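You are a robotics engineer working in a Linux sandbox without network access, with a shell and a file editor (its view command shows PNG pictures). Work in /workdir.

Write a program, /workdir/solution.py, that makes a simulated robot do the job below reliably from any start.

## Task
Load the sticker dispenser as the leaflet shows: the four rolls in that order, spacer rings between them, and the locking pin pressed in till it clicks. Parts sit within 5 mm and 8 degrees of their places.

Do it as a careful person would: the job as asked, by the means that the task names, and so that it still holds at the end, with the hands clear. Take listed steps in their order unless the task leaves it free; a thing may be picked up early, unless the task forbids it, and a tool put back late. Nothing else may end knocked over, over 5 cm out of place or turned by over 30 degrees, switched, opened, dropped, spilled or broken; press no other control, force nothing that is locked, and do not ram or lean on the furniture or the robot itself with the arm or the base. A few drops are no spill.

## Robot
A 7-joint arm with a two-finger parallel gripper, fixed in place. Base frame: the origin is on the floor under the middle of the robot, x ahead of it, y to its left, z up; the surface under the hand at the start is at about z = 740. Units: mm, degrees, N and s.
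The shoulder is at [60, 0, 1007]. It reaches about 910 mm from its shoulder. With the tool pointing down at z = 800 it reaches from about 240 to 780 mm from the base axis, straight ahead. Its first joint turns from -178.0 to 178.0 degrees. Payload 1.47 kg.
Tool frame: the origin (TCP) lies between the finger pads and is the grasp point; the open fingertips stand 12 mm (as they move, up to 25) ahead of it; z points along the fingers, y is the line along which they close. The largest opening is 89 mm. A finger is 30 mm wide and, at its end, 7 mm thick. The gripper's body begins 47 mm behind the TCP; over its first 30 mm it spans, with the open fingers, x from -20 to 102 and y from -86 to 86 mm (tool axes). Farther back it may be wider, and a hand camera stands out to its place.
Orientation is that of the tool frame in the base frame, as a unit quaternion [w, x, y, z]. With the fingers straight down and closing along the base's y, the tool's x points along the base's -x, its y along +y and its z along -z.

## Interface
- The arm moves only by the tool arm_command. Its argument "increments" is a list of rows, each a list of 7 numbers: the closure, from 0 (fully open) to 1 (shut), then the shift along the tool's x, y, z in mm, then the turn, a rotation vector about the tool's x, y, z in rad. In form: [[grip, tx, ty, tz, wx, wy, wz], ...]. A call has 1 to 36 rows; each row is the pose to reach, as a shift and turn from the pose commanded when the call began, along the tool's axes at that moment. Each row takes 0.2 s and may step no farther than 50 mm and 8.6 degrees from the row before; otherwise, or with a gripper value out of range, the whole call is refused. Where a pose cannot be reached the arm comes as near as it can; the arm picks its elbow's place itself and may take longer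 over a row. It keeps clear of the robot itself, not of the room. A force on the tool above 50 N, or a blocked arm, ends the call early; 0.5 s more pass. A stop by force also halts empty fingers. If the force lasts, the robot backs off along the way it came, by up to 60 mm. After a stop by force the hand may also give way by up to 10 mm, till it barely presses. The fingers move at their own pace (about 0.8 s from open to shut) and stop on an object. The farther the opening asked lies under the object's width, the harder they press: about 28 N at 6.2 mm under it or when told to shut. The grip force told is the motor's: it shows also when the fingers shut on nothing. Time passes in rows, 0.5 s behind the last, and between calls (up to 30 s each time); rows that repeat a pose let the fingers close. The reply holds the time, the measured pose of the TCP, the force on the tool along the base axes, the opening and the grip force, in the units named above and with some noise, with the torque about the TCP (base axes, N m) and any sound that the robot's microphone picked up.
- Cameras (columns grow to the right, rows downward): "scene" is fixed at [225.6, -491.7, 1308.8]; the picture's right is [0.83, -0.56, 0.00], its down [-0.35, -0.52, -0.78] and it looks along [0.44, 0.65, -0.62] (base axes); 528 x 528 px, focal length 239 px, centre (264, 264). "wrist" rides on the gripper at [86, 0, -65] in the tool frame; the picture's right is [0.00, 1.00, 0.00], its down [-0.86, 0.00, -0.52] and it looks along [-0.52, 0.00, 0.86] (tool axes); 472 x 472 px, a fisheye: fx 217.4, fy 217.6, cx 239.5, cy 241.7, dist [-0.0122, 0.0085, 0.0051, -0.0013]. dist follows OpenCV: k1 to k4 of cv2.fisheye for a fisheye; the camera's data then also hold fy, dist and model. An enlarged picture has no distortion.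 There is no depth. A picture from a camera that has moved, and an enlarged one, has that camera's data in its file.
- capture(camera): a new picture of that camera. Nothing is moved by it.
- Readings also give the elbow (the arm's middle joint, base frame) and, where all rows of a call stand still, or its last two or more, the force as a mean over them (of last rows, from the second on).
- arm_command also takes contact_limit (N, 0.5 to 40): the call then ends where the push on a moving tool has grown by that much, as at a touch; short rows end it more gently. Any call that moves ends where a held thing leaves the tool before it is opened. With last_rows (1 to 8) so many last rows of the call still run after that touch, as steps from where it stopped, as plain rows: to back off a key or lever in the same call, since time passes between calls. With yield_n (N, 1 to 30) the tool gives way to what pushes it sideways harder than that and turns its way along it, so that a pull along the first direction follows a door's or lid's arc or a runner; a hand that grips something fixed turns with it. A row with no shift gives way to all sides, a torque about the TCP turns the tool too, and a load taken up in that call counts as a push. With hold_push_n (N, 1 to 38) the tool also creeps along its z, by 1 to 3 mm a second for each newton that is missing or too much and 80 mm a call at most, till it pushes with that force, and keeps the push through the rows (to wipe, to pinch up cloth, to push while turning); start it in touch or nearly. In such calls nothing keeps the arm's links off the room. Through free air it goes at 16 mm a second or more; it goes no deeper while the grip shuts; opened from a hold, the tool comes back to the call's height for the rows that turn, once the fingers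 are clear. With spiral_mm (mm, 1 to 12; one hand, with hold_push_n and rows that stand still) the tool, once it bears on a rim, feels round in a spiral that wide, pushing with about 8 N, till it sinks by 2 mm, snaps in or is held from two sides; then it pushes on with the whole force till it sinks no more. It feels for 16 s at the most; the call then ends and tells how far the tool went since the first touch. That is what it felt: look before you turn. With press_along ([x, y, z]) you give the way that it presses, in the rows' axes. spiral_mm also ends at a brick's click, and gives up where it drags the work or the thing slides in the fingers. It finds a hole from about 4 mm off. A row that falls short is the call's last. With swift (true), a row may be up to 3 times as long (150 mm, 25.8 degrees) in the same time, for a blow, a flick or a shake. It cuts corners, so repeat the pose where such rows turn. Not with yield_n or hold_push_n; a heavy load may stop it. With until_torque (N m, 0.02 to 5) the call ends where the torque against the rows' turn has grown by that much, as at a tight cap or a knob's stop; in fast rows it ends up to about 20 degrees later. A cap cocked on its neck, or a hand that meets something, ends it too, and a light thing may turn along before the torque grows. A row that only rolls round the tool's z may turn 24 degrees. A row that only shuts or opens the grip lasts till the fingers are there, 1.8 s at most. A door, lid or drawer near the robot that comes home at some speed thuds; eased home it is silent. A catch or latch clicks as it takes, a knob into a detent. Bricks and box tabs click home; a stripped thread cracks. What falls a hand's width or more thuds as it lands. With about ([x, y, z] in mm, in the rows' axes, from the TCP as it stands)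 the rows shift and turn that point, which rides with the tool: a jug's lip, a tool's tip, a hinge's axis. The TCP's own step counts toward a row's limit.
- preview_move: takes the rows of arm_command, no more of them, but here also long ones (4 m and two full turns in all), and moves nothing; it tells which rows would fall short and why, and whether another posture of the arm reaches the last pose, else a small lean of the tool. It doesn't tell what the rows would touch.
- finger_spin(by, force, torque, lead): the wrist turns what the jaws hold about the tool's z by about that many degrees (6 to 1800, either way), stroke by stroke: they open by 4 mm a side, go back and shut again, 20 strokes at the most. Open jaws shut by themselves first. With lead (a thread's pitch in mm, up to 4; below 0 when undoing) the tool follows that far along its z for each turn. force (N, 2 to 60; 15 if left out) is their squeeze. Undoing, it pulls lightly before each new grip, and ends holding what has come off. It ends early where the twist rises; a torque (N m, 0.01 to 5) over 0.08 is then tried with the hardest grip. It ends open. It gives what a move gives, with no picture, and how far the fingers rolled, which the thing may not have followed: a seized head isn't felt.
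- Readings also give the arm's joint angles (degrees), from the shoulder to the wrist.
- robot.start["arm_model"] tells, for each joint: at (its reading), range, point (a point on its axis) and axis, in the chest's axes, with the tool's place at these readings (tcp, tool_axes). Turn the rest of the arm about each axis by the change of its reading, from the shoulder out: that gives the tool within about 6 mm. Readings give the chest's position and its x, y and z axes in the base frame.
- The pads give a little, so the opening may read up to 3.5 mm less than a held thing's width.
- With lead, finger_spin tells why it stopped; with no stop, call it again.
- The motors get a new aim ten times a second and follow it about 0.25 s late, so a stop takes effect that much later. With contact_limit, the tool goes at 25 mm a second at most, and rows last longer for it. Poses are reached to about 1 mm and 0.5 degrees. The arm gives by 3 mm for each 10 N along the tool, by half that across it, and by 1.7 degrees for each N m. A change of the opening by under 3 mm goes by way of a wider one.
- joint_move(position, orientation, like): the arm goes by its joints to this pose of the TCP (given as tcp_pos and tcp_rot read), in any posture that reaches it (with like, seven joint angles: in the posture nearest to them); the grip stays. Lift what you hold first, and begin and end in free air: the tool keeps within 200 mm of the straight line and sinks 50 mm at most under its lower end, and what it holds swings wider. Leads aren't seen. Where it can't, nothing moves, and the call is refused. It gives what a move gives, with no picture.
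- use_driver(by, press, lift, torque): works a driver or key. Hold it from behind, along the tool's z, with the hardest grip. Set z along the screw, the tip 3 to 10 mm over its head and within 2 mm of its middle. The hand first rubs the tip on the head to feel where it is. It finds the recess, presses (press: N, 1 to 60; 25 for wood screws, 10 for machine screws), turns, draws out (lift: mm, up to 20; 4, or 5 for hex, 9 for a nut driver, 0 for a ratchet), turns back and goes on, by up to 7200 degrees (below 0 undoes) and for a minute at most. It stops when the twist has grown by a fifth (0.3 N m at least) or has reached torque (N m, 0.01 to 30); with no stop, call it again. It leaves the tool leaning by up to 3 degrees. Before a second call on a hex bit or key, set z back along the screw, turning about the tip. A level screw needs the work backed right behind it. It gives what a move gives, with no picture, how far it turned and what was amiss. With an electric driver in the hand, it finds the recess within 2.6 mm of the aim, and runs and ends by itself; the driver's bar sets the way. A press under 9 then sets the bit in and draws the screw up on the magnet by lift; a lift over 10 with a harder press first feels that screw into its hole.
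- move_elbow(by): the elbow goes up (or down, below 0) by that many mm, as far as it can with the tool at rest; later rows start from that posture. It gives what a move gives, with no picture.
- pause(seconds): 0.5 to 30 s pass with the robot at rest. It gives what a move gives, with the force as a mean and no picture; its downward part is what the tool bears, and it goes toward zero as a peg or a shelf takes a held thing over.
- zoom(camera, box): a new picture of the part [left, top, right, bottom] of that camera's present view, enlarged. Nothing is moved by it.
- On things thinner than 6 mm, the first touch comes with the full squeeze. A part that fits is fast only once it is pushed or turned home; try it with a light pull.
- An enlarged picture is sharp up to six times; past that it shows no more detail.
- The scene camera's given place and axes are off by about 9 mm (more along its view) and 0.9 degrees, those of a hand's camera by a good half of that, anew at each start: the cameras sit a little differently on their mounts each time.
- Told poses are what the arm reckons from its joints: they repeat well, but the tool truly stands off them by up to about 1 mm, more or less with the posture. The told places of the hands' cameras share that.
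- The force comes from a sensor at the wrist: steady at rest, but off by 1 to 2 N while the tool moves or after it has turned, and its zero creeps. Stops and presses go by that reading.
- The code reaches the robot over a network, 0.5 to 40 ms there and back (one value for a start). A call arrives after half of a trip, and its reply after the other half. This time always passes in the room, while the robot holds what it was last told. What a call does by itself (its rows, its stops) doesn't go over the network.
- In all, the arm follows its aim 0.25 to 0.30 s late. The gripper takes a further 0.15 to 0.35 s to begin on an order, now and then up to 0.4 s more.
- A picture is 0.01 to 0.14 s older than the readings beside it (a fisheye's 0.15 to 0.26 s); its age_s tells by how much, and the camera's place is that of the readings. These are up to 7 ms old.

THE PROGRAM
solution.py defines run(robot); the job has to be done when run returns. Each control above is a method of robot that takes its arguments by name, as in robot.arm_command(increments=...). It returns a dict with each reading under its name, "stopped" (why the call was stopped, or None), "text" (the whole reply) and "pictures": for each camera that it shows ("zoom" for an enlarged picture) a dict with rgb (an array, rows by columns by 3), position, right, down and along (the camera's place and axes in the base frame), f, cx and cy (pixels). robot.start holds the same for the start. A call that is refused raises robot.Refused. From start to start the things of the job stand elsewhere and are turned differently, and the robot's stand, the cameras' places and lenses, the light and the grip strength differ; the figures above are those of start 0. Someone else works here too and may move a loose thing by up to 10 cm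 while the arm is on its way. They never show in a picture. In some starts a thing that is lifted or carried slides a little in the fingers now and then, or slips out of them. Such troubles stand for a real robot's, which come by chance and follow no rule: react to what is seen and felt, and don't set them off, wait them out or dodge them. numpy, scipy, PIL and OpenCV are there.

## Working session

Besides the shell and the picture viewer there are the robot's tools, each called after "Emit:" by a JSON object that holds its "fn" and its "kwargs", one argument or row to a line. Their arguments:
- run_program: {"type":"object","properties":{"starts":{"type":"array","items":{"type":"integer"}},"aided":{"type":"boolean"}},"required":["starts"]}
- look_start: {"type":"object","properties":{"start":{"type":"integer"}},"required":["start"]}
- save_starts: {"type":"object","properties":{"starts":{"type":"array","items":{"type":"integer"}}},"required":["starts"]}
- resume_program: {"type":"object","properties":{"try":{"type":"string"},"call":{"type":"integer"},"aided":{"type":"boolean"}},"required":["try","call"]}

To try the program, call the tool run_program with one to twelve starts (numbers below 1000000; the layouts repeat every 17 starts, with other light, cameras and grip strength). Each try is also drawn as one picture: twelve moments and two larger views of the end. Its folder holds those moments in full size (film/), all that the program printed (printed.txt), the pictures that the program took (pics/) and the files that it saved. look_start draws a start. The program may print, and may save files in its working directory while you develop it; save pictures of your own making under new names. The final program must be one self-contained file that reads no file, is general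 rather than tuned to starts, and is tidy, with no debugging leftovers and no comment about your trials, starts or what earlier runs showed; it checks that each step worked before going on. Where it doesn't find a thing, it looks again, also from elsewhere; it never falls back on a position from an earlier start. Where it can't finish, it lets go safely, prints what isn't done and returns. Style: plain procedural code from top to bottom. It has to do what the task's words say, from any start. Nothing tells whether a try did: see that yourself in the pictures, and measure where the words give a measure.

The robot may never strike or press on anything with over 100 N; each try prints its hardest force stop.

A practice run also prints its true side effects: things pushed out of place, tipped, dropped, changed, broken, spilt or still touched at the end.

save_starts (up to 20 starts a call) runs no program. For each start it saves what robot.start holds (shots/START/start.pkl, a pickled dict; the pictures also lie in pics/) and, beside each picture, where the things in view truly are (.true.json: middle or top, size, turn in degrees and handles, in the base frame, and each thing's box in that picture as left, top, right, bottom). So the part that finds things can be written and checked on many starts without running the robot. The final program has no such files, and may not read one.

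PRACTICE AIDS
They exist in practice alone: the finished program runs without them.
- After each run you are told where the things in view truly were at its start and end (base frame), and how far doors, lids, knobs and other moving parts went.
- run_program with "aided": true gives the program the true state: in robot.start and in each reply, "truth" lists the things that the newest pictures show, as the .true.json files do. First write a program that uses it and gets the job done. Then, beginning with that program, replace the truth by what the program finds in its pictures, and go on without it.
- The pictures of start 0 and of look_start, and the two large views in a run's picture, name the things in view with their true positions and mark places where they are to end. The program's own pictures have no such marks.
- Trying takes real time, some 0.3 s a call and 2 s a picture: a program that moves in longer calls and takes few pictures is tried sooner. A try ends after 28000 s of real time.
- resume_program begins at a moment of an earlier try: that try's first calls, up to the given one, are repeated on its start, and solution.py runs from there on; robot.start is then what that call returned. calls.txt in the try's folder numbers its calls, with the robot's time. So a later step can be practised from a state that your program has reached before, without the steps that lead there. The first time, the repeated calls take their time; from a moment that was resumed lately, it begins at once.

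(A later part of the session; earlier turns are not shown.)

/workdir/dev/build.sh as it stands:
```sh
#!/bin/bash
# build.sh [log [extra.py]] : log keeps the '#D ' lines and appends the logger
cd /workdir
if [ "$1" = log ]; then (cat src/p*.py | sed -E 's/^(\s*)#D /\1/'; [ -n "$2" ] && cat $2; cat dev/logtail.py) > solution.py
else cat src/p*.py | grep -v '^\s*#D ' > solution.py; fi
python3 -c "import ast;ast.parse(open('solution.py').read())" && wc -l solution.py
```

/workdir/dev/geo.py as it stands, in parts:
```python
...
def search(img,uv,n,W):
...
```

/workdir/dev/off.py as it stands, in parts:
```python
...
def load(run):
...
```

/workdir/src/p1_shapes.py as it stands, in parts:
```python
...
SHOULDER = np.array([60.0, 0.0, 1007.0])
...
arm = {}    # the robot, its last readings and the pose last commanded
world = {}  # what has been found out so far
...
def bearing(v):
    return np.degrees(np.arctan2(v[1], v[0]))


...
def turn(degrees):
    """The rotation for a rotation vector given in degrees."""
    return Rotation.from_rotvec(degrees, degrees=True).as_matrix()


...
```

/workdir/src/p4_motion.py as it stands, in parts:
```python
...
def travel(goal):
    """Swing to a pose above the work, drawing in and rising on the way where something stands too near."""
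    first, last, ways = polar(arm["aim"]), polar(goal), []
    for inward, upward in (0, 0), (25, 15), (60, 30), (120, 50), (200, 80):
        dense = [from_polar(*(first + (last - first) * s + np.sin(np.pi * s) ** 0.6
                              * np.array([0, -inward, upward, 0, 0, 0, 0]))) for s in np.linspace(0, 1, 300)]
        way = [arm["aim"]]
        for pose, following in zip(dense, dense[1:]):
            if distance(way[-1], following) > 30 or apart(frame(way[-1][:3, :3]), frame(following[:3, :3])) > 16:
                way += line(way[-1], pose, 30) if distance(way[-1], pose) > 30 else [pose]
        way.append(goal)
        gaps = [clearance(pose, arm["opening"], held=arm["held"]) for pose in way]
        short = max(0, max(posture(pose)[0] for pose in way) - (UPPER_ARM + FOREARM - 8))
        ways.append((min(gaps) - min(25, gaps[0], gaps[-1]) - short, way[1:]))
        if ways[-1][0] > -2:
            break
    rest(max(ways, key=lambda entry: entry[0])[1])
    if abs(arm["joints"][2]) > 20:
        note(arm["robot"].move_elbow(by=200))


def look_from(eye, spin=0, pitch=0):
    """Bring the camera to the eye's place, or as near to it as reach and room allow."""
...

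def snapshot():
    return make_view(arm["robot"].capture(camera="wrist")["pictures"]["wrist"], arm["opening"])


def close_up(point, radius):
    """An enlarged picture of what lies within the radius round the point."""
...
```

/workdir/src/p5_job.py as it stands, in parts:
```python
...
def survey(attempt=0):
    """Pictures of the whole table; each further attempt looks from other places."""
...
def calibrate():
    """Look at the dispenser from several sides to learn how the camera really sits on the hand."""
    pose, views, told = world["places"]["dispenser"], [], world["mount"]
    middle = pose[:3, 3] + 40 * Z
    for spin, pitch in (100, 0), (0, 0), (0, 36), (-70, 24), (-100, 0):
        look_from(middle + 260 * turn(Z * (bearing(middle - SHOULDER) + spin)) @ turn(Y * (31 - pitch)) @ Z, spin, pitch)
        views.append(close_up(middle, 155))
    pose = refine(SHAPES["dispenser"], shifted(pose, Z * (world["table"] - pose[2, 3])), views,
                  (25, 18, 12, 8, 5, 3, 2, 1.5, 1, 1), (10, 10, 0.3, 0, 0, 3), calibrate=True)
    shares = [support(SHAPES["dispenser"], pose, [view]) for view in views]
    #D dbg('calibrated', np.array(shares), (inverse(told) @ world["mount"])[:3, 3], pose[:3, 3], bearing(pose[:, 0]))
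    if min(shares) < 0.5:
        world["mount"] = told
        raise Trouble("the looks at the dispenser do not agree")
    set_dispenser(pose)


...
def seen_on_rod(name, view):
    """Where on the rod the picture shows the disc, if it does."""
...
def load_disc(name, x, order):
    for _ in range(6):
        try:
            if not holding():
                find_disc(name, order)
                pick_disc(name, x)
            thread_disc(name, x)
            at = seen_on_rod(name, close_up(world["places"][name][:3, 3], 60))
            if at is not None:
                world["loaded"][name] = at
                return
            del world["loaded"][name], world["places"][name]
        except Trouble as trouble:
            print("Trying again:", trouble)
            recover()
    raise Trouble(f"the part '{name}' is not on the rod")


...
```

View /tmp/m.png

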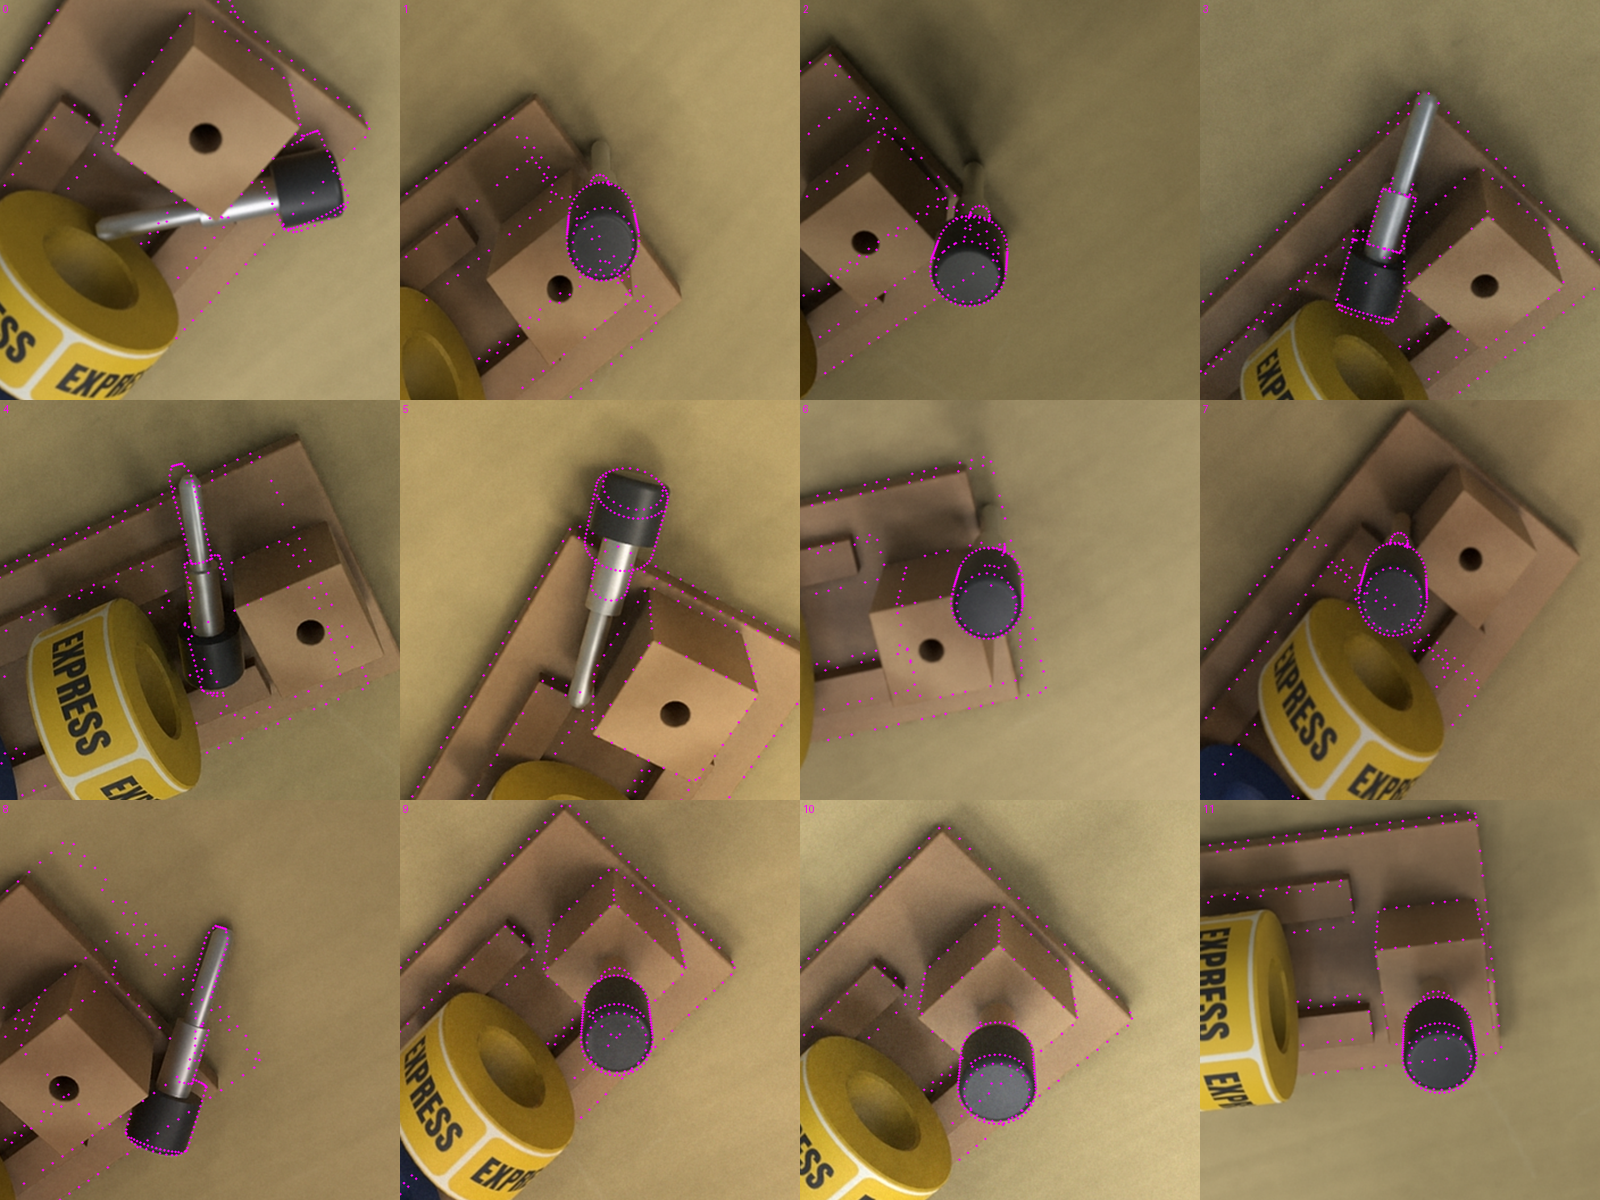

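```bash
cd /workdir && python3 - <<'E'
import re
p='src/p4_motion.py'; s=open(p).read()
s=s.replace('''def snapshot():''','''def look_at(point, spin, pitch=0, away=250):
    """Bring the point into the middle of the picture."""
    look_from(point + away * turn(Z * (bearing(point - SHOULDER) + spin)) @ turn(Y * (31 - pitch)) @ Z, spin, pitch)


def snapshot():''')
s=s.replace('if abs(arm["joints"][2]) > 20:','if abs(arm["joints"][2]) > 30:')
open(p,'w').write(s)
p='src/p5_job.py'; s=open(p).read()
s=s.replace('''        look_from(middle + 260 * turn(Z * (bearing(middle - SHOULDER) + spin)) @ turn(Y * (31 - pitch)) @ Z, spin, pitch)
''','''        look_at(middle, spin, pitch, 260)
''')
s=s.replace('''            at = seen_on_rod(name, close_up(world["places"][name][:3, 3], 60))
            if at is not None:
                world["loaded"][name] = at
                return
''','''            if seen_on_rod(name, close_up(world["places"][name][:3, 3], 60)) is not None:
                return
''')
open(p,'w').write(s)
E
cat > dev/collect.py <<'E'


_discs=run
def run(robot):
    _discs(robot)
    _TAG[0]='survey2'; survey(0)
    T=list(robot.start['truth'])
    for e in _LOG: T=(e.get('truth') or [])+T
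    def find(n): return np.array([t for t in T if n in t['name']][0]['centre'],float)
    _TAG[0]='over'; c=find('roll cradle')
    for s in (60,-60): look_at(c,s,12,290); close_up(c,190)
    _TAG[0]='pin'; c=find('pin')
    for s in (-110,0,110): look_at(c,s); close_up(c,60)
    _pk.dump({k:v for k,v in world.items() if k not in('lens','table top')},open('world.pkl','wb'))
E
dev/build.sh log dev/collect.py
```

```text
1221 solution.py
```

Emit:
{"fn": "run_program", "kwargs": {
  "starts": [35,36,37,38,39,40,41,42],
  "aided": true
}}

```text
start 35: the program ran to its end; ended at 465 s after 290 calls; force stops 0; side effects: none; picture: runs/014_start35/film.png
truly, at the start (base frame, mm): sticker dispenser middle [502.0, -436.0, 794.0], turned -146.0 degrees; blue sticker roll middle [153.0, -535.0, 775.0], turned 144.0 degrees; spacer ring middle [522.0, -185.0, 777.0], turned -59.0 degrees; red sticker roll middle [224.0, -438.0, 775.0], turned 144.0 degrees; spacer ring middle [475.0, -213.0, 777.0], turned -59.0 degrees; yellow sticker roll middle [118.0, -583.0, 775.0], turned 144.0 degrees; spacer ring middle [427.0, -241.0, 777.0], turned -59.0 degrees; green sticker roll middle [189.0, -486.0, 775.0], turned 144.0 degrees; locking pin middle [80.0, -602.0, 758.0], turned -77.0 degrees; spacer cradle middle [475.0, -213.0, 747.0], turned -149.0 degrees
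truly, at the end (base frame, mm): sticker dispenser middle [502.0, -437.0, 794.0], turned -145.0 degrees; blue sticker roll middle [576.0, -386.0, 814.0], turned 125.0 degrees; spacer ring middle [561.0, -397.0, 814.0], turned 125.0 degrees; red sticker roll middle [545.0, -407.0, 814.0], turned 125.0 degrees; spacer ring middle [530.0, -418.0, 814.0], turned 125.0 degrees; yellow sticker roll middle [515.0, -428.0, 814.0], turned 125.0 degrees; spacer ring middle [500.0, -439.0, 814.0], turned 125.0 degrees; green sticker roll middle [484.0, -449.0, 814.0], turned 126.0 degrees; locking pin middle [80.0, -602.0, 758.0], turned -77.0 degrees; roll cradle middle [159.0, -527.0, 759.0], turned -126.0 degrees
Trying again: the part 'ring 1' does not go on the rod
Trying again: the part 'ring 2' does not go on the rod
Trying again: the part 'ring 3' does not go on the rod

start 36: the program ran to its end; ended at 357 s after 224 calls; force stops 0; side effects: none; picture: runs/014_start36/film.png
truly, at the start (base frame, mm): sticker dispenser middle [521.0, 153.0, 794.0], turned 175.0 degrees; blue sticker roll middle [525.0, -197.0, 775.0], turned -162.0 degrees; spacer ring middle [416.0, 393.0, 777.0], turned 1.0 degrees; red sticker roll middle [487.0, -83.0, 775.0], turned -162.0 degrees; spacer ring middle [417.0, 338.0, 777.0], turned 1.0 degrees; yellow sticker roll middle [543.0, -254.0, 775.0], turned -162.0 degrees; spacer ring middle [418.0, 283.0, 777.0], turned 1.0 degrees; green sticker roll middle [506.0, -140.0, 775.0], turned -162.0 degrees; locking pin middle [561.0, -308.0, 782.0], turned -72.0 degrees; roll cradle middle [521.0, -188.0, 759.0], turned -72.0 degrees
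truly, at the end (base frame, mm): sticker dispenser middle [521.0, 153.0, 794.0], turned 175.0 degrees; blue sticker roll middle [610.0, 145.0, 814.0], turned 85.0 degrees; spacer ring middle [518.0, 153.0, 814.0], turned 85.0 degrees; red sticker roll middle [573.0, 148.0, 814.0], turned 85.0 degrees; spacer ring middle [555.0, 150.0, 814.0], turned 85.0 degrees; yellow sticker roll middle [537.0, 151.0, 814.0], turned -96.0 degrees; spacer ring middle [592.0, 146.0, 814.0], turned 85.0 degrees; green sticker roll middle [500.0, 155.0, 814.0], turned 83.0 degrees; locking pin middle [561.0, -308.0, 782.0], turned -72.0 degrees; roll cradle middle [521.0, -187.0, 759.0], turned -72.0 degrees

start 37: the program ran to its end; ended at 932 s after 498 calls; force stops 0; side effects: none; picture: runs/014_start37/film.png
truly, at the start (base frame, mm): sticker dispenser middle [566.0, -8.0, 794.0], turned -23.0 degrees; blue sticker roll middle [574.0, -297.0, 775.0], turned 177.0 degrees; spacer ring middle [687.0, 342.0, 777.0], turned -40.0 degrees; red sticker roll middle [581.0, -177.0, 775.0], turned 177.0 degrees; spacer ring middle [652.0, 300.0, 777.0], turned -40.0 degrees; yellow sticker roll middle [571.0, -357.0, 775.0], turned 177.0 degrees; spacer ring middle [617.0, 258.0, 777.0], turned -40.0 degrees; green sticker roll middle [578.0, -237.0, 775.0], turned 177.0 degrees; locking pin middle [551.0, -438.0, 771.0], turned -35.0 degrees
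truly, at the end (base frame, mm): sticker dispenser middle [566.0, -8.0, 794.0], turned -23.0 degrees; blue sticker roll middle [483.0, 26.0, 814.0], turned 67.0 degrees; red sticker roll middle [518.0, 12.0, 814.0], turned -113.0 degrees; spacer ring middle [501.0, 19.0, 814.0], turned -113.0 degrees; yellow sticker roll middle [1072.0, -516.0, 767.0], turned -179.0 degrees; spacer ring middle [535.0, 5.0, 814.0], turned -111.0 degrees; green sticker roll middle [578.0, -237.0, 775.0], turned 177.0 degrees; locking pin middle [551.0, -438.0, 771.0], turned -35.0 degrees; roll cradle middle [575.0, -287.0, 759.0], turned -93.0 degrees
Trying again: the part 'red' does not go on the rod
Trying again: the part 'ring 2' does not go on the rod
Trying again: a move ended early (stopped in row 10: the held thing left the tool; the commanded pose is now the measured one)
Trying again: the part 'yellow' is not to be found
Trying again: the part 'yellow' is not to be found
Trying again: the part 'yellow' is not to be found
Trying again: the part 'yellow' is not to be found
Trying again: the part 'yellow' is not to be found
Not done: the part 'yellow' is not on the rod

start 38: the program ran to its end; ended at 354 s after 221 calls; force stops 0; side effects: none; picture: runs/014_start38/film.png
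truly, at the start (base frame, mm): sticker dispenser middle [563.0, 183.0, 794.0], turned 164.0 degrees; blue sticker roll middle [632.0, -198.0, 775.0], turned -173.0 degrees; spacer ring middle [571.0, 451.0, 777.0], turned -3.0 degrees; red sticker roll middle [617.0, -79.0, 775.0], turned -173.0 degrees; spacer ring middle [568.0, 396.0, 777.0], turned -3.0 degrees; yellow sticker roll middle [640.0, -258.0, 775.0], turned -173.0 degrees; spacer ring middle [565.0, 341.0, 777.0], turned -3.0 degrees; green sticker roll middle [625.0, -139.0, 775.0], turned -173.0 degrees; locking pin middle [646.0, -315.0, 782.0], turned -83.0 degrees
truly, at the end (base frame, mm): sticker dispenser middle [563.0, 183.0, 794.0], turned 164.0 degrees; blue sticker roll middle [649.0, 159.0, 814.0], turned -106.0 degrees; spacer ring middle [560.0, 184.0, 814.0], turned -106.0 degrees; red sticker roll middle [614.0, 169.0, 814.0], turned -106.0 degrees; spacer ring middle [596.0, 174.0, 814.0], turned -106.0 degrees; yellow sticker roll middle [578.0, 179.0, 814.0], turned -106.0 degrees; spacer ring middle [632.0, 164.0, 814.0], turned -106.0 degrees; green sticker roll middle [543.0, 189.0, 814.0], turned -107.0 degrees; locking pin middle [646.0, -315.0, 782.0], turned -83.0 degrees; roll cradle middle [631.0, -189.0, 759.0], turned -83.0 degrees; leaflet middle [862.0, 118.0, 873.0], turned -79.0 degrees

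start 39: the program ran to its end; ended at 376 s after 221 calls; force stops 0; side effects: none; picture: runs/014_start39/film.png
truly, at the start (base frame, mm): sticker dispenser middle [632.0, -341.0, 794.0], turned -140.0 degrees; blue sticker roll middle [337.0, -567.0, 775.0], turned 154.0 degrees; spacer ring middle [693.0, -102.0, 777.0], turned -46.0 degrees; red sticker roll middle [389.0, -459.0, 775.0], turned 154.0 degrees; spacer ring middle [654.0, -140.0, 777.0], turned -46.0 degrees; yellow sticker roll middle [311.0, -621.0, 775.0], turned 154.0 degrees; spacer ring middle [615.0, -179.0, 777.0], turned -46.0 degrees; green sticker roll middle [363.0, -513.0, 775.0], turned 154.0 degrees; locking pin middle [286.0, -673.0, 782.0], turned -116.0 degrees
truly, at the end (base frame, mm): sticker dispenser middle [632.0, -341.0, 794.0], turned -140.0 degrees; blue sticker roll middle [700.0, -283.0, 814.0], turned -50.0 degrees; spacer ring middle [686.0, -295.0, 814.0], turned 130.0 degrees; red sticker roll middle [672.0, -307.0, 814.0], turned -50.0 degrees; spacer ring middle [658.0, -319.0, 814.0], turned 130.0 degrees; yellow sticker roll middle [644.0, -331.0, 814.0], turned -50.0 degrees; spacer ring middle [629.0, -343.0, 814.0], turned 131.0 degrees; green sticker roll middle [615.0, -355.0, 814.0], turned -49.0 degrees; locking pin middle [286.0, -673.0, 782.0], turned -116.0 degrees; roll cradle middle [341.0, -558.0, 759.0], turned -116.0 degrees; leaflet middle [749.0, -587.0, 873.0], turned -133.0 degrees

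start 40: the program ran to its end; ended at 375 s after 228 calls; force stops 0; side effects: none; picture: runs/014_start40/film.png
truly, at the start (base frame, mm): sticker dispenser middle [629.0, -216.0, 794.0], turned -151.0 degrees; blue sticker roll middle [391.0, -490.0, 775.0], turned 156.0 degrees; spacer ring middle [784.0, 68.0, 777.0], turned -40.0 degrees; red sticker roll middle [440.0, -380.0, 775.0], turned 156.0 degrees; spacer ring middle [748.0, 25.0, 777.0], turned -40.0 degrees; yellow sticker roll middle [367.0, -545.0, 775.0], turned 156.0 degrees; spacer ring middle [713.0, -17.0, 777.0], turned -40.0 degrees; green sticker roll middle [416.0, -435.0, 775.0], turned 156.0 degrees; locking pin middle [344.0, -597.0, 782.0], turned -114.0 degrees
truly, at the end (base frame, mm): sticker dispenser middle [629.0, -216.0, 794.0], turned -152.0 degrees; blue sticker roll middle [708.0, -173.0, 814.0], turned 119.0 degrees; spacer ring middle [659.0, -199.0, 814.0], turned 119.0 degrees; red sticker roll middle [675.0, -191.0, 814.0], turned -62.0 degrees; spacer ring middle [626.0, -217.0, 814.0], turned -63.0 degrees; yellow sticker roll middle [643.0, -208.0, 814.0], turned 119.0 degrees; spacer ring middle [691.0, -182.0, 814.0], turned 119.0 degrees; green sticker roll middle [610.0, -226.0, 814.0], turned 118.0 degrees; locking pin middle [344.0, -597.0, 782.0], turned -114.0 degrees; roll cradle middle [396.0, -481.0, 759.0], turned -114.0 degrees

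start 41: the program ran to its end; ended at 373 s after 218 calls; force stops 0; side effects: none; picture: runs/014_start41/film.png
truly, at the start (base frame, mm): sticker dispenser middle [647.0, 130.0, 794.0], turned -111.0 degrees; blue sticker roll middle [538.0, -185.0, 775.0], turned -162.0 degrees; spacer ring middle [630.0, 456.0, 777.0], turned -28.0 degrees; red sticker roll middle [500.0, -71.0, 775.0], turned -162.0 degrees; spacer ring middle [605.0, 407.0, 777.0], turned -28.0 degrees; yellow sticker roll middle [557.0, -242.0, 775.0], turned -162.0 degrees; spacer ring middle [579.0, 358.0, 777.0], turned -28.0 degrees; green sticker roll middle [519.0, -128.0, 775.0], turned -162.0 degrees; spacer cradle middle [605.0, 407.0, 747.0], turned -118.0 degrees
truly, at the end (base frame, mm): sticker dispenser middle [647.0, 130.0, 794.0], turned -111.0 degrees; blue sticker roll middle [679.0, 213.0, 814.0], turned 159.0 degrees; spacer ring middle [646.0, 127.0, 814.0], turned 159.0 degrees; red sticker roll middle [666.0, 179.0, 814.0], turned 159.0 degrees; spacer ring middle [659.0, 161.0, 814.0], turned 159.0 degrees; yellow sticker roll middle [653.0, 144.0, 814.0], turned 159.0 degrees; spacer ring middle [672.0, 196.0, 814.0], turned 159.0 degrees; green sticker roll middle [639.0, 109.0, 814.0], turned -21.0 degrees; locking pin middle [599.0, -282.0, 759.0], turned -135.0 degrees; roll cradle middle [535.0, -175.0, 759.0], turned -72.0 degrees

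start 42: the program ran to its end; ended at 354 s after 223 calls; force stops 0; side effects: sd green is still touched; picture: runs/014_start42/film.png
truly, at the start (base frame, mm): sticker dispenser middle [678.0, 204.0, 794.0], turned 27.0 degrees; blue sticker roll middle [747.0, -103.0, 775.0], turned 169.0 degrees; spacer ring middle [624.0, 480.0, 777.0], turned -26.0 degrees; red sticker roll middle [770.0, 15.0, 775.0], turned 169.0 degrees; spacer ring middle [600.0, 430.0, 777.0], turned -26.0 degrees; yellow sticker roll middle [736.0, -162.0, 775.0], turned 169.0 degrees; spacer ring middle [576.0, 381.0, 777.0], turned -26.0 degrees; green sticker roll middle [759.0, -44.0, 775.0], turned 169.0 degrees; locking pin middle [724.0, -218.0, 782.0], turned -101.0 degrees; spacer cradle middle [600.0, 430.0, 747.0], turned -116.0 degrees
truly, at the end (base frame, mm): sticker dispenser middle [678.0, 204.0, 794.0], turned 27.0 degrees; blue sticker roll middle [598.0, 163.0, 814.0], turned -63.0 degrees; spacer ring middle [648.0, 188.0, 814.0], turned 117.0 degrees; red sticker roll middle [631.0, 180.0, 814.0], turned -63.0 degrees; spacer ring middle [681.0, 205.0, 814.0], turned -63.0 degrees; yellow sticker roll middle [664.0, 197.0, 814.0], turned -63.0 degrees; spacer ring middle [615.0, 172.0, 814.0], turned -63.0 degrees; green sticker roll middle [723.0, -178.0, 932.0], turned -129.0 degrees; locking pin middle [725.0, -218.0, 782.0], turned -101.0 degrees; roll cradle middle [750.0, -93.0, 759.0], turned -102.0 degrees; leaflet middle [970.0, 126.0, 873.0], turned -101.0 degrees
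Trying again: the dispenser is not where it was
Trying again: the rod is out of reach with the part 'green'
Trying again: the rod is out of reach with the part 'green'
Trying again: the rod is out of reach with the part 'green'
Trying again: the rod is out of reach with the part 'green'
Trying again: the rod is out of reach with the part 'green'
Not done: the part 'green' is not on the rod
```

```bash
cd /workdir/runs && grep -E "slide |held|grip |dispenser|on rod" 014_start35/mylog.txt | grep -v arm_command | grep -v zoom | sed -n 1,42p | cut -c1-170; echo; grep -E "slide |held |grip |dispenser |on rod|left the" 014_start37/mylog.txt | grep -v zoom | sed -n 12,75p | cut -c1-200
```

```text
[13] dispenser 0.68825215 [ 497.04 -437.4   738.65]
[33] grip 0 180 0 0 5 (0, np.float64(-89.7))
[44] held blue 0.92783505 [ 1.97  0.4  -0.04] 0.30
[45] dispenser 0.93469584 [-0.65 -0.47  0.22] 0.10
[47] held blue 0.92408526 [-0.05  0.03 -0.06] 0.24
[48] dispenser 0.83 [-0.22  0.29  0.78] 0.17
[50] slide -9.95 -90.20 [-0.05  2.22  1.5 ] stopped in row 27: the force on the tool changed by as much as was asked; the commanded pose now lies on the row's line, as fa
[51] slide -87.69 -90.20 [ 1.08  1.92 -1.1 ] stopped in row 20: the force on the tool changed by as much as was asked; the commanded pose now lies on the row's line, as f
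[54] on rod blue 0.42 0.34 [-92.07   0.14  -0.11]
[58] grip 0 180 0 0 5 (0, np.float64(-71.2))
[69] held ring 1 0.95219404 [1.27 0.27 0.11] 1.18
[70] dispenser 0.9582673 [ 0.07 -0.26 -0.18] -0.17
[72] held ring 1 0.95862734 [-0.08 -0.08  0.16] 0.09
[73] dispenser 0.82 [-0.1   0.2   0.25] 0.11
[75] slide 18.41 -71.70 [0.11 3.33 0.8 ] stopped in row 21: the force on the tool changed by as much as was asked; the commanded pose now lies on the row's line, as far a
[76] slide -8.02 -71.70 [0.6  2.99 0.9 ] stopped in row 8: the force on the tool changed by as much as was asked; the commanded pose now lies on the row's line, as far al
[77] slide -13.03 -71.70 [-0.01  2.8  -0.4 ] stopped in row 3: the force on the tool changed by as much as was asked; the commanded pose now lies on the row's line, as fa
[78] slide -15.95 -71.70 [ 0.58  1.54 -0.3 ] stopped in row 3: the force on the tool changed by as much as was asked; the commanded pose now lies on the row's line, as fa
[79] slide -20.44 -71.70 [-0.44  0.42 -0.5 ] stopped in row 3: the force on the tool changed by as much as was asked; the commanded pose now lies on the row's line, as fa
[80] slide -26.76 -71.70 [ 0.01  0.36 -0.5 ] stopped in row 4: the force on the tool changed by as much as was asked; the commanded pose now lies on the row's line, as fa
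[81] slide -30.29 -71.70 [ 0.52 -0.48  0.3 ] stopped in row 4: the force on the tool changed by as much as was asked; the commanded pose now lies on the row's line, as fa
[82] slide -36.92 -71.70 [ 0.29 -0.81  0.7 ] stopped in row 4: the force on the tool changed by as much as was asked; the commanded pose now lies on the row's line, as fa
[86] held ring 1 0.9350161 [0.02 0.37 0.11] 0.24
[87] dispenser 0.8855391 [ 0.16 -0.06 -0.13] -0.08
[89] held ring 1 0.96281064 [-0.24 -0.38 -0.38] 1.10
[90] dispenser 0.82 [-0.16  0.2   0.2 ] 0.10
[92] slide 40.59 -71.70 [-0.66  0.09 -0.4 ] stopped in row 16: the force on the tool changed by as much as was asked; the commanded pose now lies on the row's line, as fa
[93] slide 21.87 -71.70 [-0.2  -0.47 -0.1 ] stopped in row 6: the force on the tool changed by as much as was asked; the commanded pose now lies on the row's line, as far
[94] slide 15.02 -71.70 [-0.24  0.53 -0.6 ] stopped in row 3: the force on the tool changed by as much as was asked; the commanded pose now lies on the row's line, as far
[95] slide -2.58 -71.70 [-0.41  0.28  0.2 ] stopped in row 6: the force on the tool changed by as much as was asked; the commanded pose now lies on the row's line, as far
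[96] slide -69.19 -71.70 [ 2.21 -0.67  0.2 ] None
[99] on rod ring 1 0.65 0.77 [-72.48   0.2   -0.46]
[103] grip 0 180 0 0 5 (0, np.float64(-52.7))
[114] held red 0.96153843 [1.03 0.1  1.4 ] 0.65
[115] dispenser 0.94384617 [ 0.18 -0.18 -0.19] -0.14
[117] held red 0.91024536 [-0.28  0.12 -0.02] 0.12
[118] dispenser 0.85 [-0.05  0.24  0.07] 0.13
[120] slide 2.59 -53.20 [-0.11  2.14  1.3 ] stopped in row 25: the force on the tool changed by as much as was asked; the commanded pose now lies on the row's line, as fa
[121] slide -51.21 -53.20 [ 2.07  1.24 -1.2 ] None
[124] on rod red 0.50 0.43 [-55.64  -0.24  -0.24]
[128] grip 0 180 0 0 5 (0, np.float64(-34.2))
[140] held ring 2 0.92695135 [ 2.17  0.33 -0.35] 0.97

[72] held ring 1 0.88773483 [1.74 0.01 0.52] 1.42
[73] dispenser 0.9451735 [ 0.08 -0.26  0.17] -0.07
[75] held ring 1 0.9434811 [-0.4   0.1  -0.03] 0.15
[76] dispenser 0.86 [-0.05  0.09  0.04] 0.03
[78] slide 59.06 -71.70 [-0.15 -0.17 -0.3 ] stopped in row 10: the force on the tool changed by as much as was asked; the commanded pose now lies on the row's line, as far along as the tool got
[79] slide 58.84 -71.70 [ 0.3 -0.2 -0.9] stopped in row 3: the force on the tool changed by as much as was asked; the commanded pose now lies on the row's line, as far along as the tool got
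[80] slide -21.12 -71.70 [-0.21  0.24  0.  ] stopped in row 21: the force on the tool changed by as much as was asked; the commanded pose now lies on the row's line, as far along as the tool got
[81] slide -69.85 -71.70 [ 0.28  0.12 -0.1 ] stopped in row 14: the force on the tool changed by as much as was asked; the commanded pose now lies on the row's line, as far along as the tool got
[84] on rod ring 1 0.64 0.80 [-71.91  -0.31  -0.43]
[89] grip 0 180 0 0 5 (0, np.float64(-52.7))
[101] held red 0.9248599 [ 1.96  0.45 -5.76] 3.07
[102] dispenser 0.9213449 [-0.15 -0.11 -0.14] -0.03
[104] held red 0.84373844 [ 0.26  0.09 -0.99] 2.39
[105] dispenser 0.78 [ 0.04  0.15 -0.08] 0.08
[107] slide 52.80 -53.20 [-0.09  0.72 -2.4 ] stopped in row 15: the force on the tool changed by as much as was asked; the commanded pose now lies on the row's line, as far along as the tool got
[108] slide -3.18 -53.20 [ 0.02  0.98 -2.8 ] stopped in row 13: the force on the tool changed by as much as was asked; the commanded pose now lies on the row's line, as far along as the tool got
[109] slide -27.28 -53.20 [-0.05 -0.13 -0.4 ] stopped in row 7: the force on the tool changed by as much as was asked; the commanded pose now lies on the row's line, as far along as the tool got
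[110] slide -49.15 -53.20 [0.  0.  0.1] stopped in row 7: the force on the tool changed by as much as was asked; the commanded pose now lies on the row's line, as far along as the tool got
[111] slide -49.15 -53.20 [ 0.22 -0.01  0.  ] stopped in row 2: the force on the tool changed by as much as was asked; the commanded pose now lies on the row's line, as far along as the tool got
[112] slide -49.17 -53.20 [ 0.22 -0.01  0.  ] stopped in row 3: the force on the tool changed by as much as was asked; the commanded pose now lies on the row's line, as far along as the tool got
[113] slide -49.17 -53.20 [ 0.09  0.04 -0.2 ] stopped in row 2: the force on the tool changed by as much as was asked; the commanded pose now lies on the row's line, as far along as the tool got
[114] slide -49.17 -53.20 [0.09 0.04 0.1 ] stopped in row 3: the force on the tool changed by as much as was asked; the commanded pose now lies on the row's line, as far along as the tool got
[119] held red 0.90005046 [-0.21  0.25  0.92] 2.36
[120] dispenser 0.95093685 [ 0.23  0.13 -0.08] -0.09
[122] held red 0.85511434 [-0.43 -0.43  0.13] 0.13
[123] dispenser 0.89 [-0.07  0.14  0.06] 0.06
[126] slide -51.22 -53.20 [ 3.01  0.07 -0.9 ] None
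[129] on rod red 0.49 0.44 [-54.69  -0.2   -0.14]
[135] grip 0 180 0 0 5 (0, np.float64(-34.2))
[148] held ring 2 0.93017614 [ 0.78  0.54 -0.68] 0.92
[149] dispenser 0.9160584 [-0.09 -0.02  0.06] -0.01
[151] held ring 2 0.92819524 [ 0.7  -0.08 -0.85] 1.09
[152] dispenser 0.85 [-0.01  0.07  0.12] 0.04
[154] slide 59.90 -34.70 [ 0.16  0.39 -0.2 ] stopped in row 10: the force on the tool changed by as much as was asked; the commanded pose now lies on the row's line, as far along as the tool got
[155] slide 59.77 -34.70 [-0.06  0.41 -0.1 ] stopped in row 3: the force on the tool changed by as much as was asked; the commanded pose now lies on the row's line, as far along as the tool got
[156] slide 59.68 -34.70 [-0.19  0.46 -0.1 ] stopped in row 3: the force on the tool changed by as much as was asked; the commanded pose now lies on the row's line, as far along as the tool got
[157] slide 59.58 -34.70 [-0.16  0.37  0.2 ] stopped in row 3: the force on the tool changed by as much as was asked; the commanded pose now lies on the row's line, as far along as the tool got
[158] slide 59.40 -34.70 [-0.04  0.09 -0.3 ] stopped in row 3: the force on the tool changed by as much as was asked; the commanded pose now lies on the row's line, as far along as the tool got
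[159] slide 59.06 -34.70 [ 0.12  0.49 -1.8 ] stopped in row 3: the force on the tool changed by as much as was asked; the commanded pose now lies on the row's line, as far along as the tool got
[160] slide 52.42 -34.70 [-0.58  0.08 -0.9 ] stopped in row 6: the force on the tool changed by as much as was asked; the commanded pose now lies on the row's line, as far along as the tool got
[161] slide 49.65 -34.70 [ 0.49 -0.66 -1.7 ] stopped in row 4: the force on the tool changed by as much as was asked; the commanded pose now lies on the row's line, as far along as the tool got
[165] held ring 2 0.91140383 [-0.64  0.09  0.73] 1.06
[166] dispenser 0.9447834 [ 0.09 -0.2  -0.26] -0.07
[168] held ring 2 0.92230386 [ 0.35  0.14 -0.37] 0.94
[169] dispenser 0.84 [-0.04  0.14  0.08] 0.07
[171] slide 59.22 -34.70 [ 0.41  0.06 -0.6 ] stopped in row 11: the force on the tool changed by as much as was asked; the commanded pose now lies on the row's line, as far along as the tool got
[172] slide 59.03 -34.70 [ 0.08 -0.18  0.1 ] stopped in row 3: the force on the tool changed by as much as was asked; the commanded pose now lies on the row's line, as far along as the tool got
[173] slide 59.12 -34.70 [ 0.3 -0.2 -0.1] stopped in row 3: the force on the tool changed by as much as was asked; the commanded pose now lies on the row's line, as far along as the tool got
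[174] slide 58.85 -34.70 [ 0.54  0.01 -0.3 ] stopped in row 3: the force on the tool changed by as much as was asked; the commanded pose now lies on the row's line, as far along as the tool got
[175] slide 50.85 -34.70 [-0.04  0.09 -0.2 ] stopped in row 6: the force on the tool changed by as much as was asked; the commanded pose now lies on the row's line, as far along as the tool got
[176] slide 41.03 -34.70 [0.15 0.17 0.2 ] stopped in row 4: the force on the tool changed by as much as was asked; the commanded pose now lies on the row's line, as far along as the tool got
[177] slide 28.93 -34.70 [ 0.13 -0.05  0.  ] stopped in row 5: the force on the tool changed by as much as was asked; the commanded pose now lies on the row's line, as far along as the tool got
[178] slide -32.16 -34.70 [0.85 0.03 0.1 ] stopped in row 17: the force on the tool changed by as much as was asked; the commanded pose now lies on the row's line, as far along as the tool got
[181] on rod ring 2 0.67 0.83 [-34.79  -0.24  -0.36]
[185] grip 0 180 0 0 5 (0, np.float64(-15.700000000000003))
[194] arm_command rest<pick_disc<load_disc 10 [569.8, -350.7, 900.0] F [0.2, 0.2, -0.2] w 0.00 J [-26, 33, -11, 84, 6, 64, 56] thud stopped in row 10: the held thing left the tool; the commanded pose 
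```

```bash
cd /workdir/runs && grep -n "" 014_start42/mylog.txt | tail -62 | head -44 | cut -c1-190
```

```text
253:[174] arm_command rest<move<thread_disc<load_disc 7 [669.6, 225.2, 900.1] F [0.2, -0.2, -0.3] w 74.40 J [39, 34, -18, 86, -7, 54, 1]  
254:[175] zoom load_disc
255:[175] on rod ring 3 0.69 0.9299985 [ 3.61  0.64 -0.28]
256:[176] arm_command rest<travel<look_from<look_at_disc 9 [689.4, 50.4, 929.6] F [-0.2, -1.1, 0.2] w 74.40 J [17, 35, -17, 76, 10, 71, -6]  
257:[177] zoom look_at_disc<find_disc<load_disc
258:[178] arm_command rest<travel<look_from<look_at_disc 9 [650.4, -129.9, 929.0] F [-0.2, -1.0, 0.1] w 74.40 J [7, 30, -25, 85, 14, 68, -9]  
259:[179] zoom look_at_disc<find_disc<load_disc
260:[179] look green 0.5645549 0.77 [760.53 -44.86 775.21] [0.2  0.98 0.01]
261:[179] core 1 0.41 0.5667434
262:[179] core -1 0.39 0.06691451
263:[179] grip 0 0 6 -6 5 (-16, np.float64(21.299999999999997))
264:[180] arm_command rest<travel<pick_disc<load_disc 14 [745.6, -52.6, 899.7] F [-0.3, -1.0, 0.8] w 74.40 J [-4, 42, -3, 69, 10, 62, -89]  
265:[181] arm_command set_opening<pick_disc<load_disc 1 [745.5, -52.6, 899.8] F [-0.1, -0.9, 0.6] w 72.40 J [-4, 42, -3, 69, 10, 62, -89]  
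266:[182] arm_command rest<move<pick_disc<load_disc 4 [752.3, -46.8, 840.8] F [0.1, -1.3, 0.5] w 72.40 J [-4, 47, -2, 70, 10, 56, -90]  
267:[183] zoom pick_disc<load_disc
268:[183] refit green 0.8611111 [-0.91  0.81  0.02] 0.25
269:[184] arm_command rest<move<pick_disc<load_disc 3 [753.4, -47.2, 830.9] F [-0.4, -1.1, 0.6] w 72.40 J [-4, 48, -2, 70, 10, 55, -90]  
270:[185] arm_command feel<pick_disc<load_disc 11 [759.7, -41.7, 780.3] F [0.7, 0.2, -0.3] w 72.40 J [-3, 54, -3, 69, 11, 51, -90]  
271:[186] zoom pick_disc<load_disc
272:[186] refit green 0.91346157 [-0.12  0.19  0.09] 0.18
273:[187] arm_command set_opening<pick_disc<load_disc 1 [759.6, -41.8, 780.5] F [0.3, -0.1, -0.2] w 53.20 J [-3, 54, -3, 69, 12, 51, -90]  
274:[188] arm_command rest<pick_disc<load_disc 10 [746.2, -52.6, 899.8] F [0.1, -0.6, -0.7] w 53.20 J [-4, 43, -3, 68, 10, 63, -90]  
275:[189] arm_command rest<travel<thread_disc<load_disc 13 [729.7, 264.0, 919.6] F [0.3, 0.5, -1.4] w 53.20 J [34, 53, -17, 50, -2, 71, -3]  
276:[190] zoom check_held_disc<thread_disc<load_disc
277:[190] held green 0.9267221 [-0.4   0.38 -1.16] 0.38
278:[191] zoom thread_disc<load_disc
279:[191] dispenser 0.65 [ 0.18 -0.41 -0.07] 0.07
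280:[192] arm_command rest<move<thread_disc<load_disc 8 [754.2, 241.8, 820.1] F [0.4, 0.6, -1.5] w 53.20 J [32, 62, -19, 51, 1, 61, -4]  
281:[193] zoom check_held_disc<thread_disc<load_disc
282:[193] held green 0.85021234 [-0.94  0.25 -1.01] 0.96
283:[194] zoom thread_disc<load_disc
284:[194] dispenser 0.43 [0.02 0.11 0.09] -0.06
285:[195] arm_command recover<load_disc 6 [735.4, 259.0, 899.7] F [0.6, 0.6, -1.9] w 53.20 J [35, 55, -19, 50, 0, 69, -3]  
286:[196] arm_command recover<load_disc 1 [735.7, 259.0, 900.0] F [0.9, 0.9, -1.4] w 53.20 J [35, 55, -19, 50, 0, 69, -3]  
287:[197] arm_command recover<load_disc 1 [735.7, 258.9, 899.9] F [0.8, 0.8, -1.4] w 53.20 J [35, 55, -19, 50, 0, 69, -3]  
288:[198] arm_command recover<load_disc 1 [735.7, 258.9, 900.0] F [0.7, 0.8, -1.3] w 53.20 J [35, 55, -19, 50, 0, 69, -3]  
289:[199] arm_command recover<load_disc 1 [735.7, 259.0, 900.0] F [0.8, 0.9, -1.4] w 53.20 J [35, 55, -19, 50, 0, 69, -3]  
290:[200] arm_command recover<load_disc 1 [735.7, 258.9, 900.0] F [0.7, 0.8, -1.2] w 53.20 J [35, 55, -19, 50, 0, 69, -3]  
291:[201] arm_command rest<travel<survey 15 [411.8, 295.1, 1060.1] F [0.4, 0.5, -1.2] w 53.20 J [56, -21, -14, 129, -8, 49, 6]  
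292:[202] capture survey
293:[203] arm_command rest<travel<survey 11 [512.7, 79.5, 1060.2] F [0.2, 0.5, -1.0] w 53.20 J [40, -23, -26, 129, -15, 50, 11]  
294:[204] capture survey
295:[205] arm_command rest<travel<survey 11 [492.4, -157.5, 1060.1] F [0.2, 1.0, -0.9] w 53.20 J [22, -26, -36, 129, -22, 52, 17]  
296:[206] move_elbow survey 0 [492.5, -157.5, 1059.9] F [0.5, 0.7, -1.3] w 53.20 J [14, -24, -29, 129, -17, 50, 13]  
```

```bash
cd /workdir && python3 - <<'E'
import pickle,numpy as np
D=pickle.load(open('runs/014_start37/log2.pkl','rb'))
for e in D['log']:
    if 186<=e['n']<=215:
        y=[(t['centre'],t['yaw'],t.get('tilt')) for t in e.get('truth') or [] if 'yellow' in t['name']]
        if y or 'tcp_pos' in e: print(e['n'],e['call'],e['stack'][1:3],e.get('time'),e.get('tcp_pos'),e.get('grip_width'),e.get('grip_force'),y)
print([k for k in D['log'][193]])
E
sed -n 194,196p runs/014_start37/calls.txt | cut -c1-300; ls runs/014_start37; grep -c "" runs/014_start3*/mylog.txt; grep -h "^\[[0-9]*\] held" runs/014_start{35,36,38,39,40,41,42}/mylog.txt | awk '{print}' | python3 -c "
import sys,re,numpy as np
A=np.array([[float(x) for x in re.search(r'\[([^\]]*)\] ([\d.]+)$',l.strip()).group(1).split()]+[float(l.split()[-1])] for l in sys.stdin]); print(len(A),np.abs(A).max(0),np.percentile(np.abs(A),90,axis=0))"
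```

```text
186 arm_command ['rest', 'travel'] 321.0 [571.0, -351.7, 899.4] 74.5 0.1 [([571.0, -357.0, 775.0], 177.0, 90)]
187 arm_command ['set_opening', 'pick_disc'] 322.4 [571.0, -351.7, 899.4] 72.5 0.1 [([571.0, -357.0, 775.0], 177.0, 90)]
188 arm_command ['rest', 'move'] 323.8 [570.7, -352.7, 840.9] 72.5 0.1 [([571.0, -357.0, 775.0], 177.0, 90)]
189 zoom ['pick_disc', 'load_disc'] None None None None [([571.0, -357.0, 775.0], 177.0, 90)]
190 arm_command ['rest', 'move'] 325.1 [570.6, -351.4, 830.5] 72.5 0.0 [([571.0, -357.0, 775.0], 177.0, 90)]
191 arm_command ['feel', 'pick_disc'] 327.8 [570.6, -352.7, 778.8] 72.5 0.0 [([571.0, -357.0, 775.0], 177.0, 90)]
192 zoom ['pick_disc', 'load_disc'] None None None None [([571.0, -357.0, 775.0], 177.0, 90)]
193 arm_command ['set_opening', 'pick_disc'] 329.8 [569.9, -353.0, 778.5] 53.5 27.8 [([571.0, -356.0, 775.0], 178.0, 90)]
194 arm_command ['rest', 'pick_disc'] 333.1 [569.8, -350.7, 900.0] 0.0 22.8 [([938.0, -475.0, 767.0], 163.0, 90)]
195 arm_command ['set_opening', 'recover'] 334.5 [569.8, -350.8, 900.0] 30.0 0.0 [([1072.0, -516.0, 767.0], -179.0, 90)]
196 arm_command ['recover', 'load_disc'] 335.3 [569.8, -350.7, 900.0] 30.0 0.0 [([1072.0, -516.0, 767.0], -179.0, 90)]
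197 arm_command ['rest', 'travel'] 339.8 [140.4, -451.4, 1061.1] 30.0 0.1 [([1072.0, -516.0, 767.0], -179.0, 90)]
198 capture ['survey', 'find_disc'] None None None None [([1072.0, -516.0, 767.0], -179.0, 90)]
199 arm_command ['rest', 'travel'] 342.6 [355.9, -351.4, 1060.6] 30.0 0.1 [([1072.0, -516.0, 767.0], -179.0, 90)]
200 capture ['survey', 'find_disc'] None None None None [([1072.0, -516.0, 767.0], -179.0, 90)]
201 arm_command ['rest', 'travel'] 345.4 [492.3, -157.1, 1060.2] 30.0 0.1 [([1072.0, -516.0, 767.0], -179.0, 90)]
202 capture ['survey', 'find_disc'] None None None None [([1072.0, -516.0, 767.0], -179.0, 90)]
203 arm_command ['rest', 'travel'] 348.3 [513.4, 80.1, 1059.5] 30.0 0.0 [([1072.0, -516.0, 767.0], -179.0, 90)]
204 capture ['survey', 'find_disc'] None None None None [([1072.0, -516.0, 767.0], -179.0, 90)]
205 arm_command ['rest', 'travel'] 351.1 [412.9, 295.8, 1059.5] 30.0 0.0 [([1072.0, -516.0, 767.0], -179.0, 90)]
206 capture ['survey', 'find_disc'] None None None None [([1072.0, -516.0, 767.0], -179.0, 90)]
207 arm_command ['rest', 'travel'] 361.6 [352.0, 417.7, 1059.9] 30.0 0.0 [([1072.0, -516.0, 767.0], -179.0, 90)]
208 move_elbow ['survey', 'find_disc'] 362.5 [352.1, 417.6, 1059.9] 30.0 0.1 [([1072.0, -516.0, 767.0], -179.0, 90)]
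209 capture ['survey', 'find_disc'] None None None None [([1072.0, -516.0, 767.0], -179.0, 90)]
210 arm_command ['rest', 'travel'] 365.6 [522.5, 215.3, 1060.0] 30.0 0.0 [([1072.0, -516.0, 767.0], -179.0, 90)]
211 capture ['survey', 'find_disc'] None None None None [([1072.0, -516.0, 767.0], -179.0, 90)]
212 arm_command ['rest', 'travel'] 368.6 [568.3, -44.4, 1059.9] 30.0 0.2 [([1072.0, -516.0, 767.0], -179.0, 90)]
213 capture ['survey', 'find_disc'] None None None None [([1072.0, -516.0, 767.0], -179.0, 90)]
214 arm_command ['rest', 'travel'] 371.7 [478.1, -292.5, 1059.3] 30.0 0.1 [([1072.0, -516.0, 767.0], -179.0, 90)]
215 capture ['survey', 'find_disc'] None None None None [([1072.0, -516.0, 767.0], -179.0, 90)]
['stopped', 'time', 'tcp_pos', 'tcp_rot', 'wrist_force', 'mean force', 'ft_torque', 'grip_width', 'grip_force', 'joint angles', 'elbow', "joints allow a turn about the tool's z of", 'chest position', 'chest axes', 'heard', 'stopped in row 10', 'truth', 'n', 'call', 'stack', 'tag', 'pics', 'opening', 'mount', 'places', 'table', 'held', 'kw']
194 333.1 s arm_command
195 334.5 s arm_command
196 335.3 s arm_command
calls.txt
film
film.png
log2.pkl
mylog.txt
pics
printed.txt
solution.py
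world.pkl
runs/014_start35/mylog.txt:427
runs/014_start36/mylog.txt:314
runs/014_start37/mylog.txt:646
runs/014_start38/mylog.txt:311
runs/014_start39/mylog.txt:312
104 [2.17 1.51 2.5  2.49] [1.291 1.045 1.001 1.162]
```

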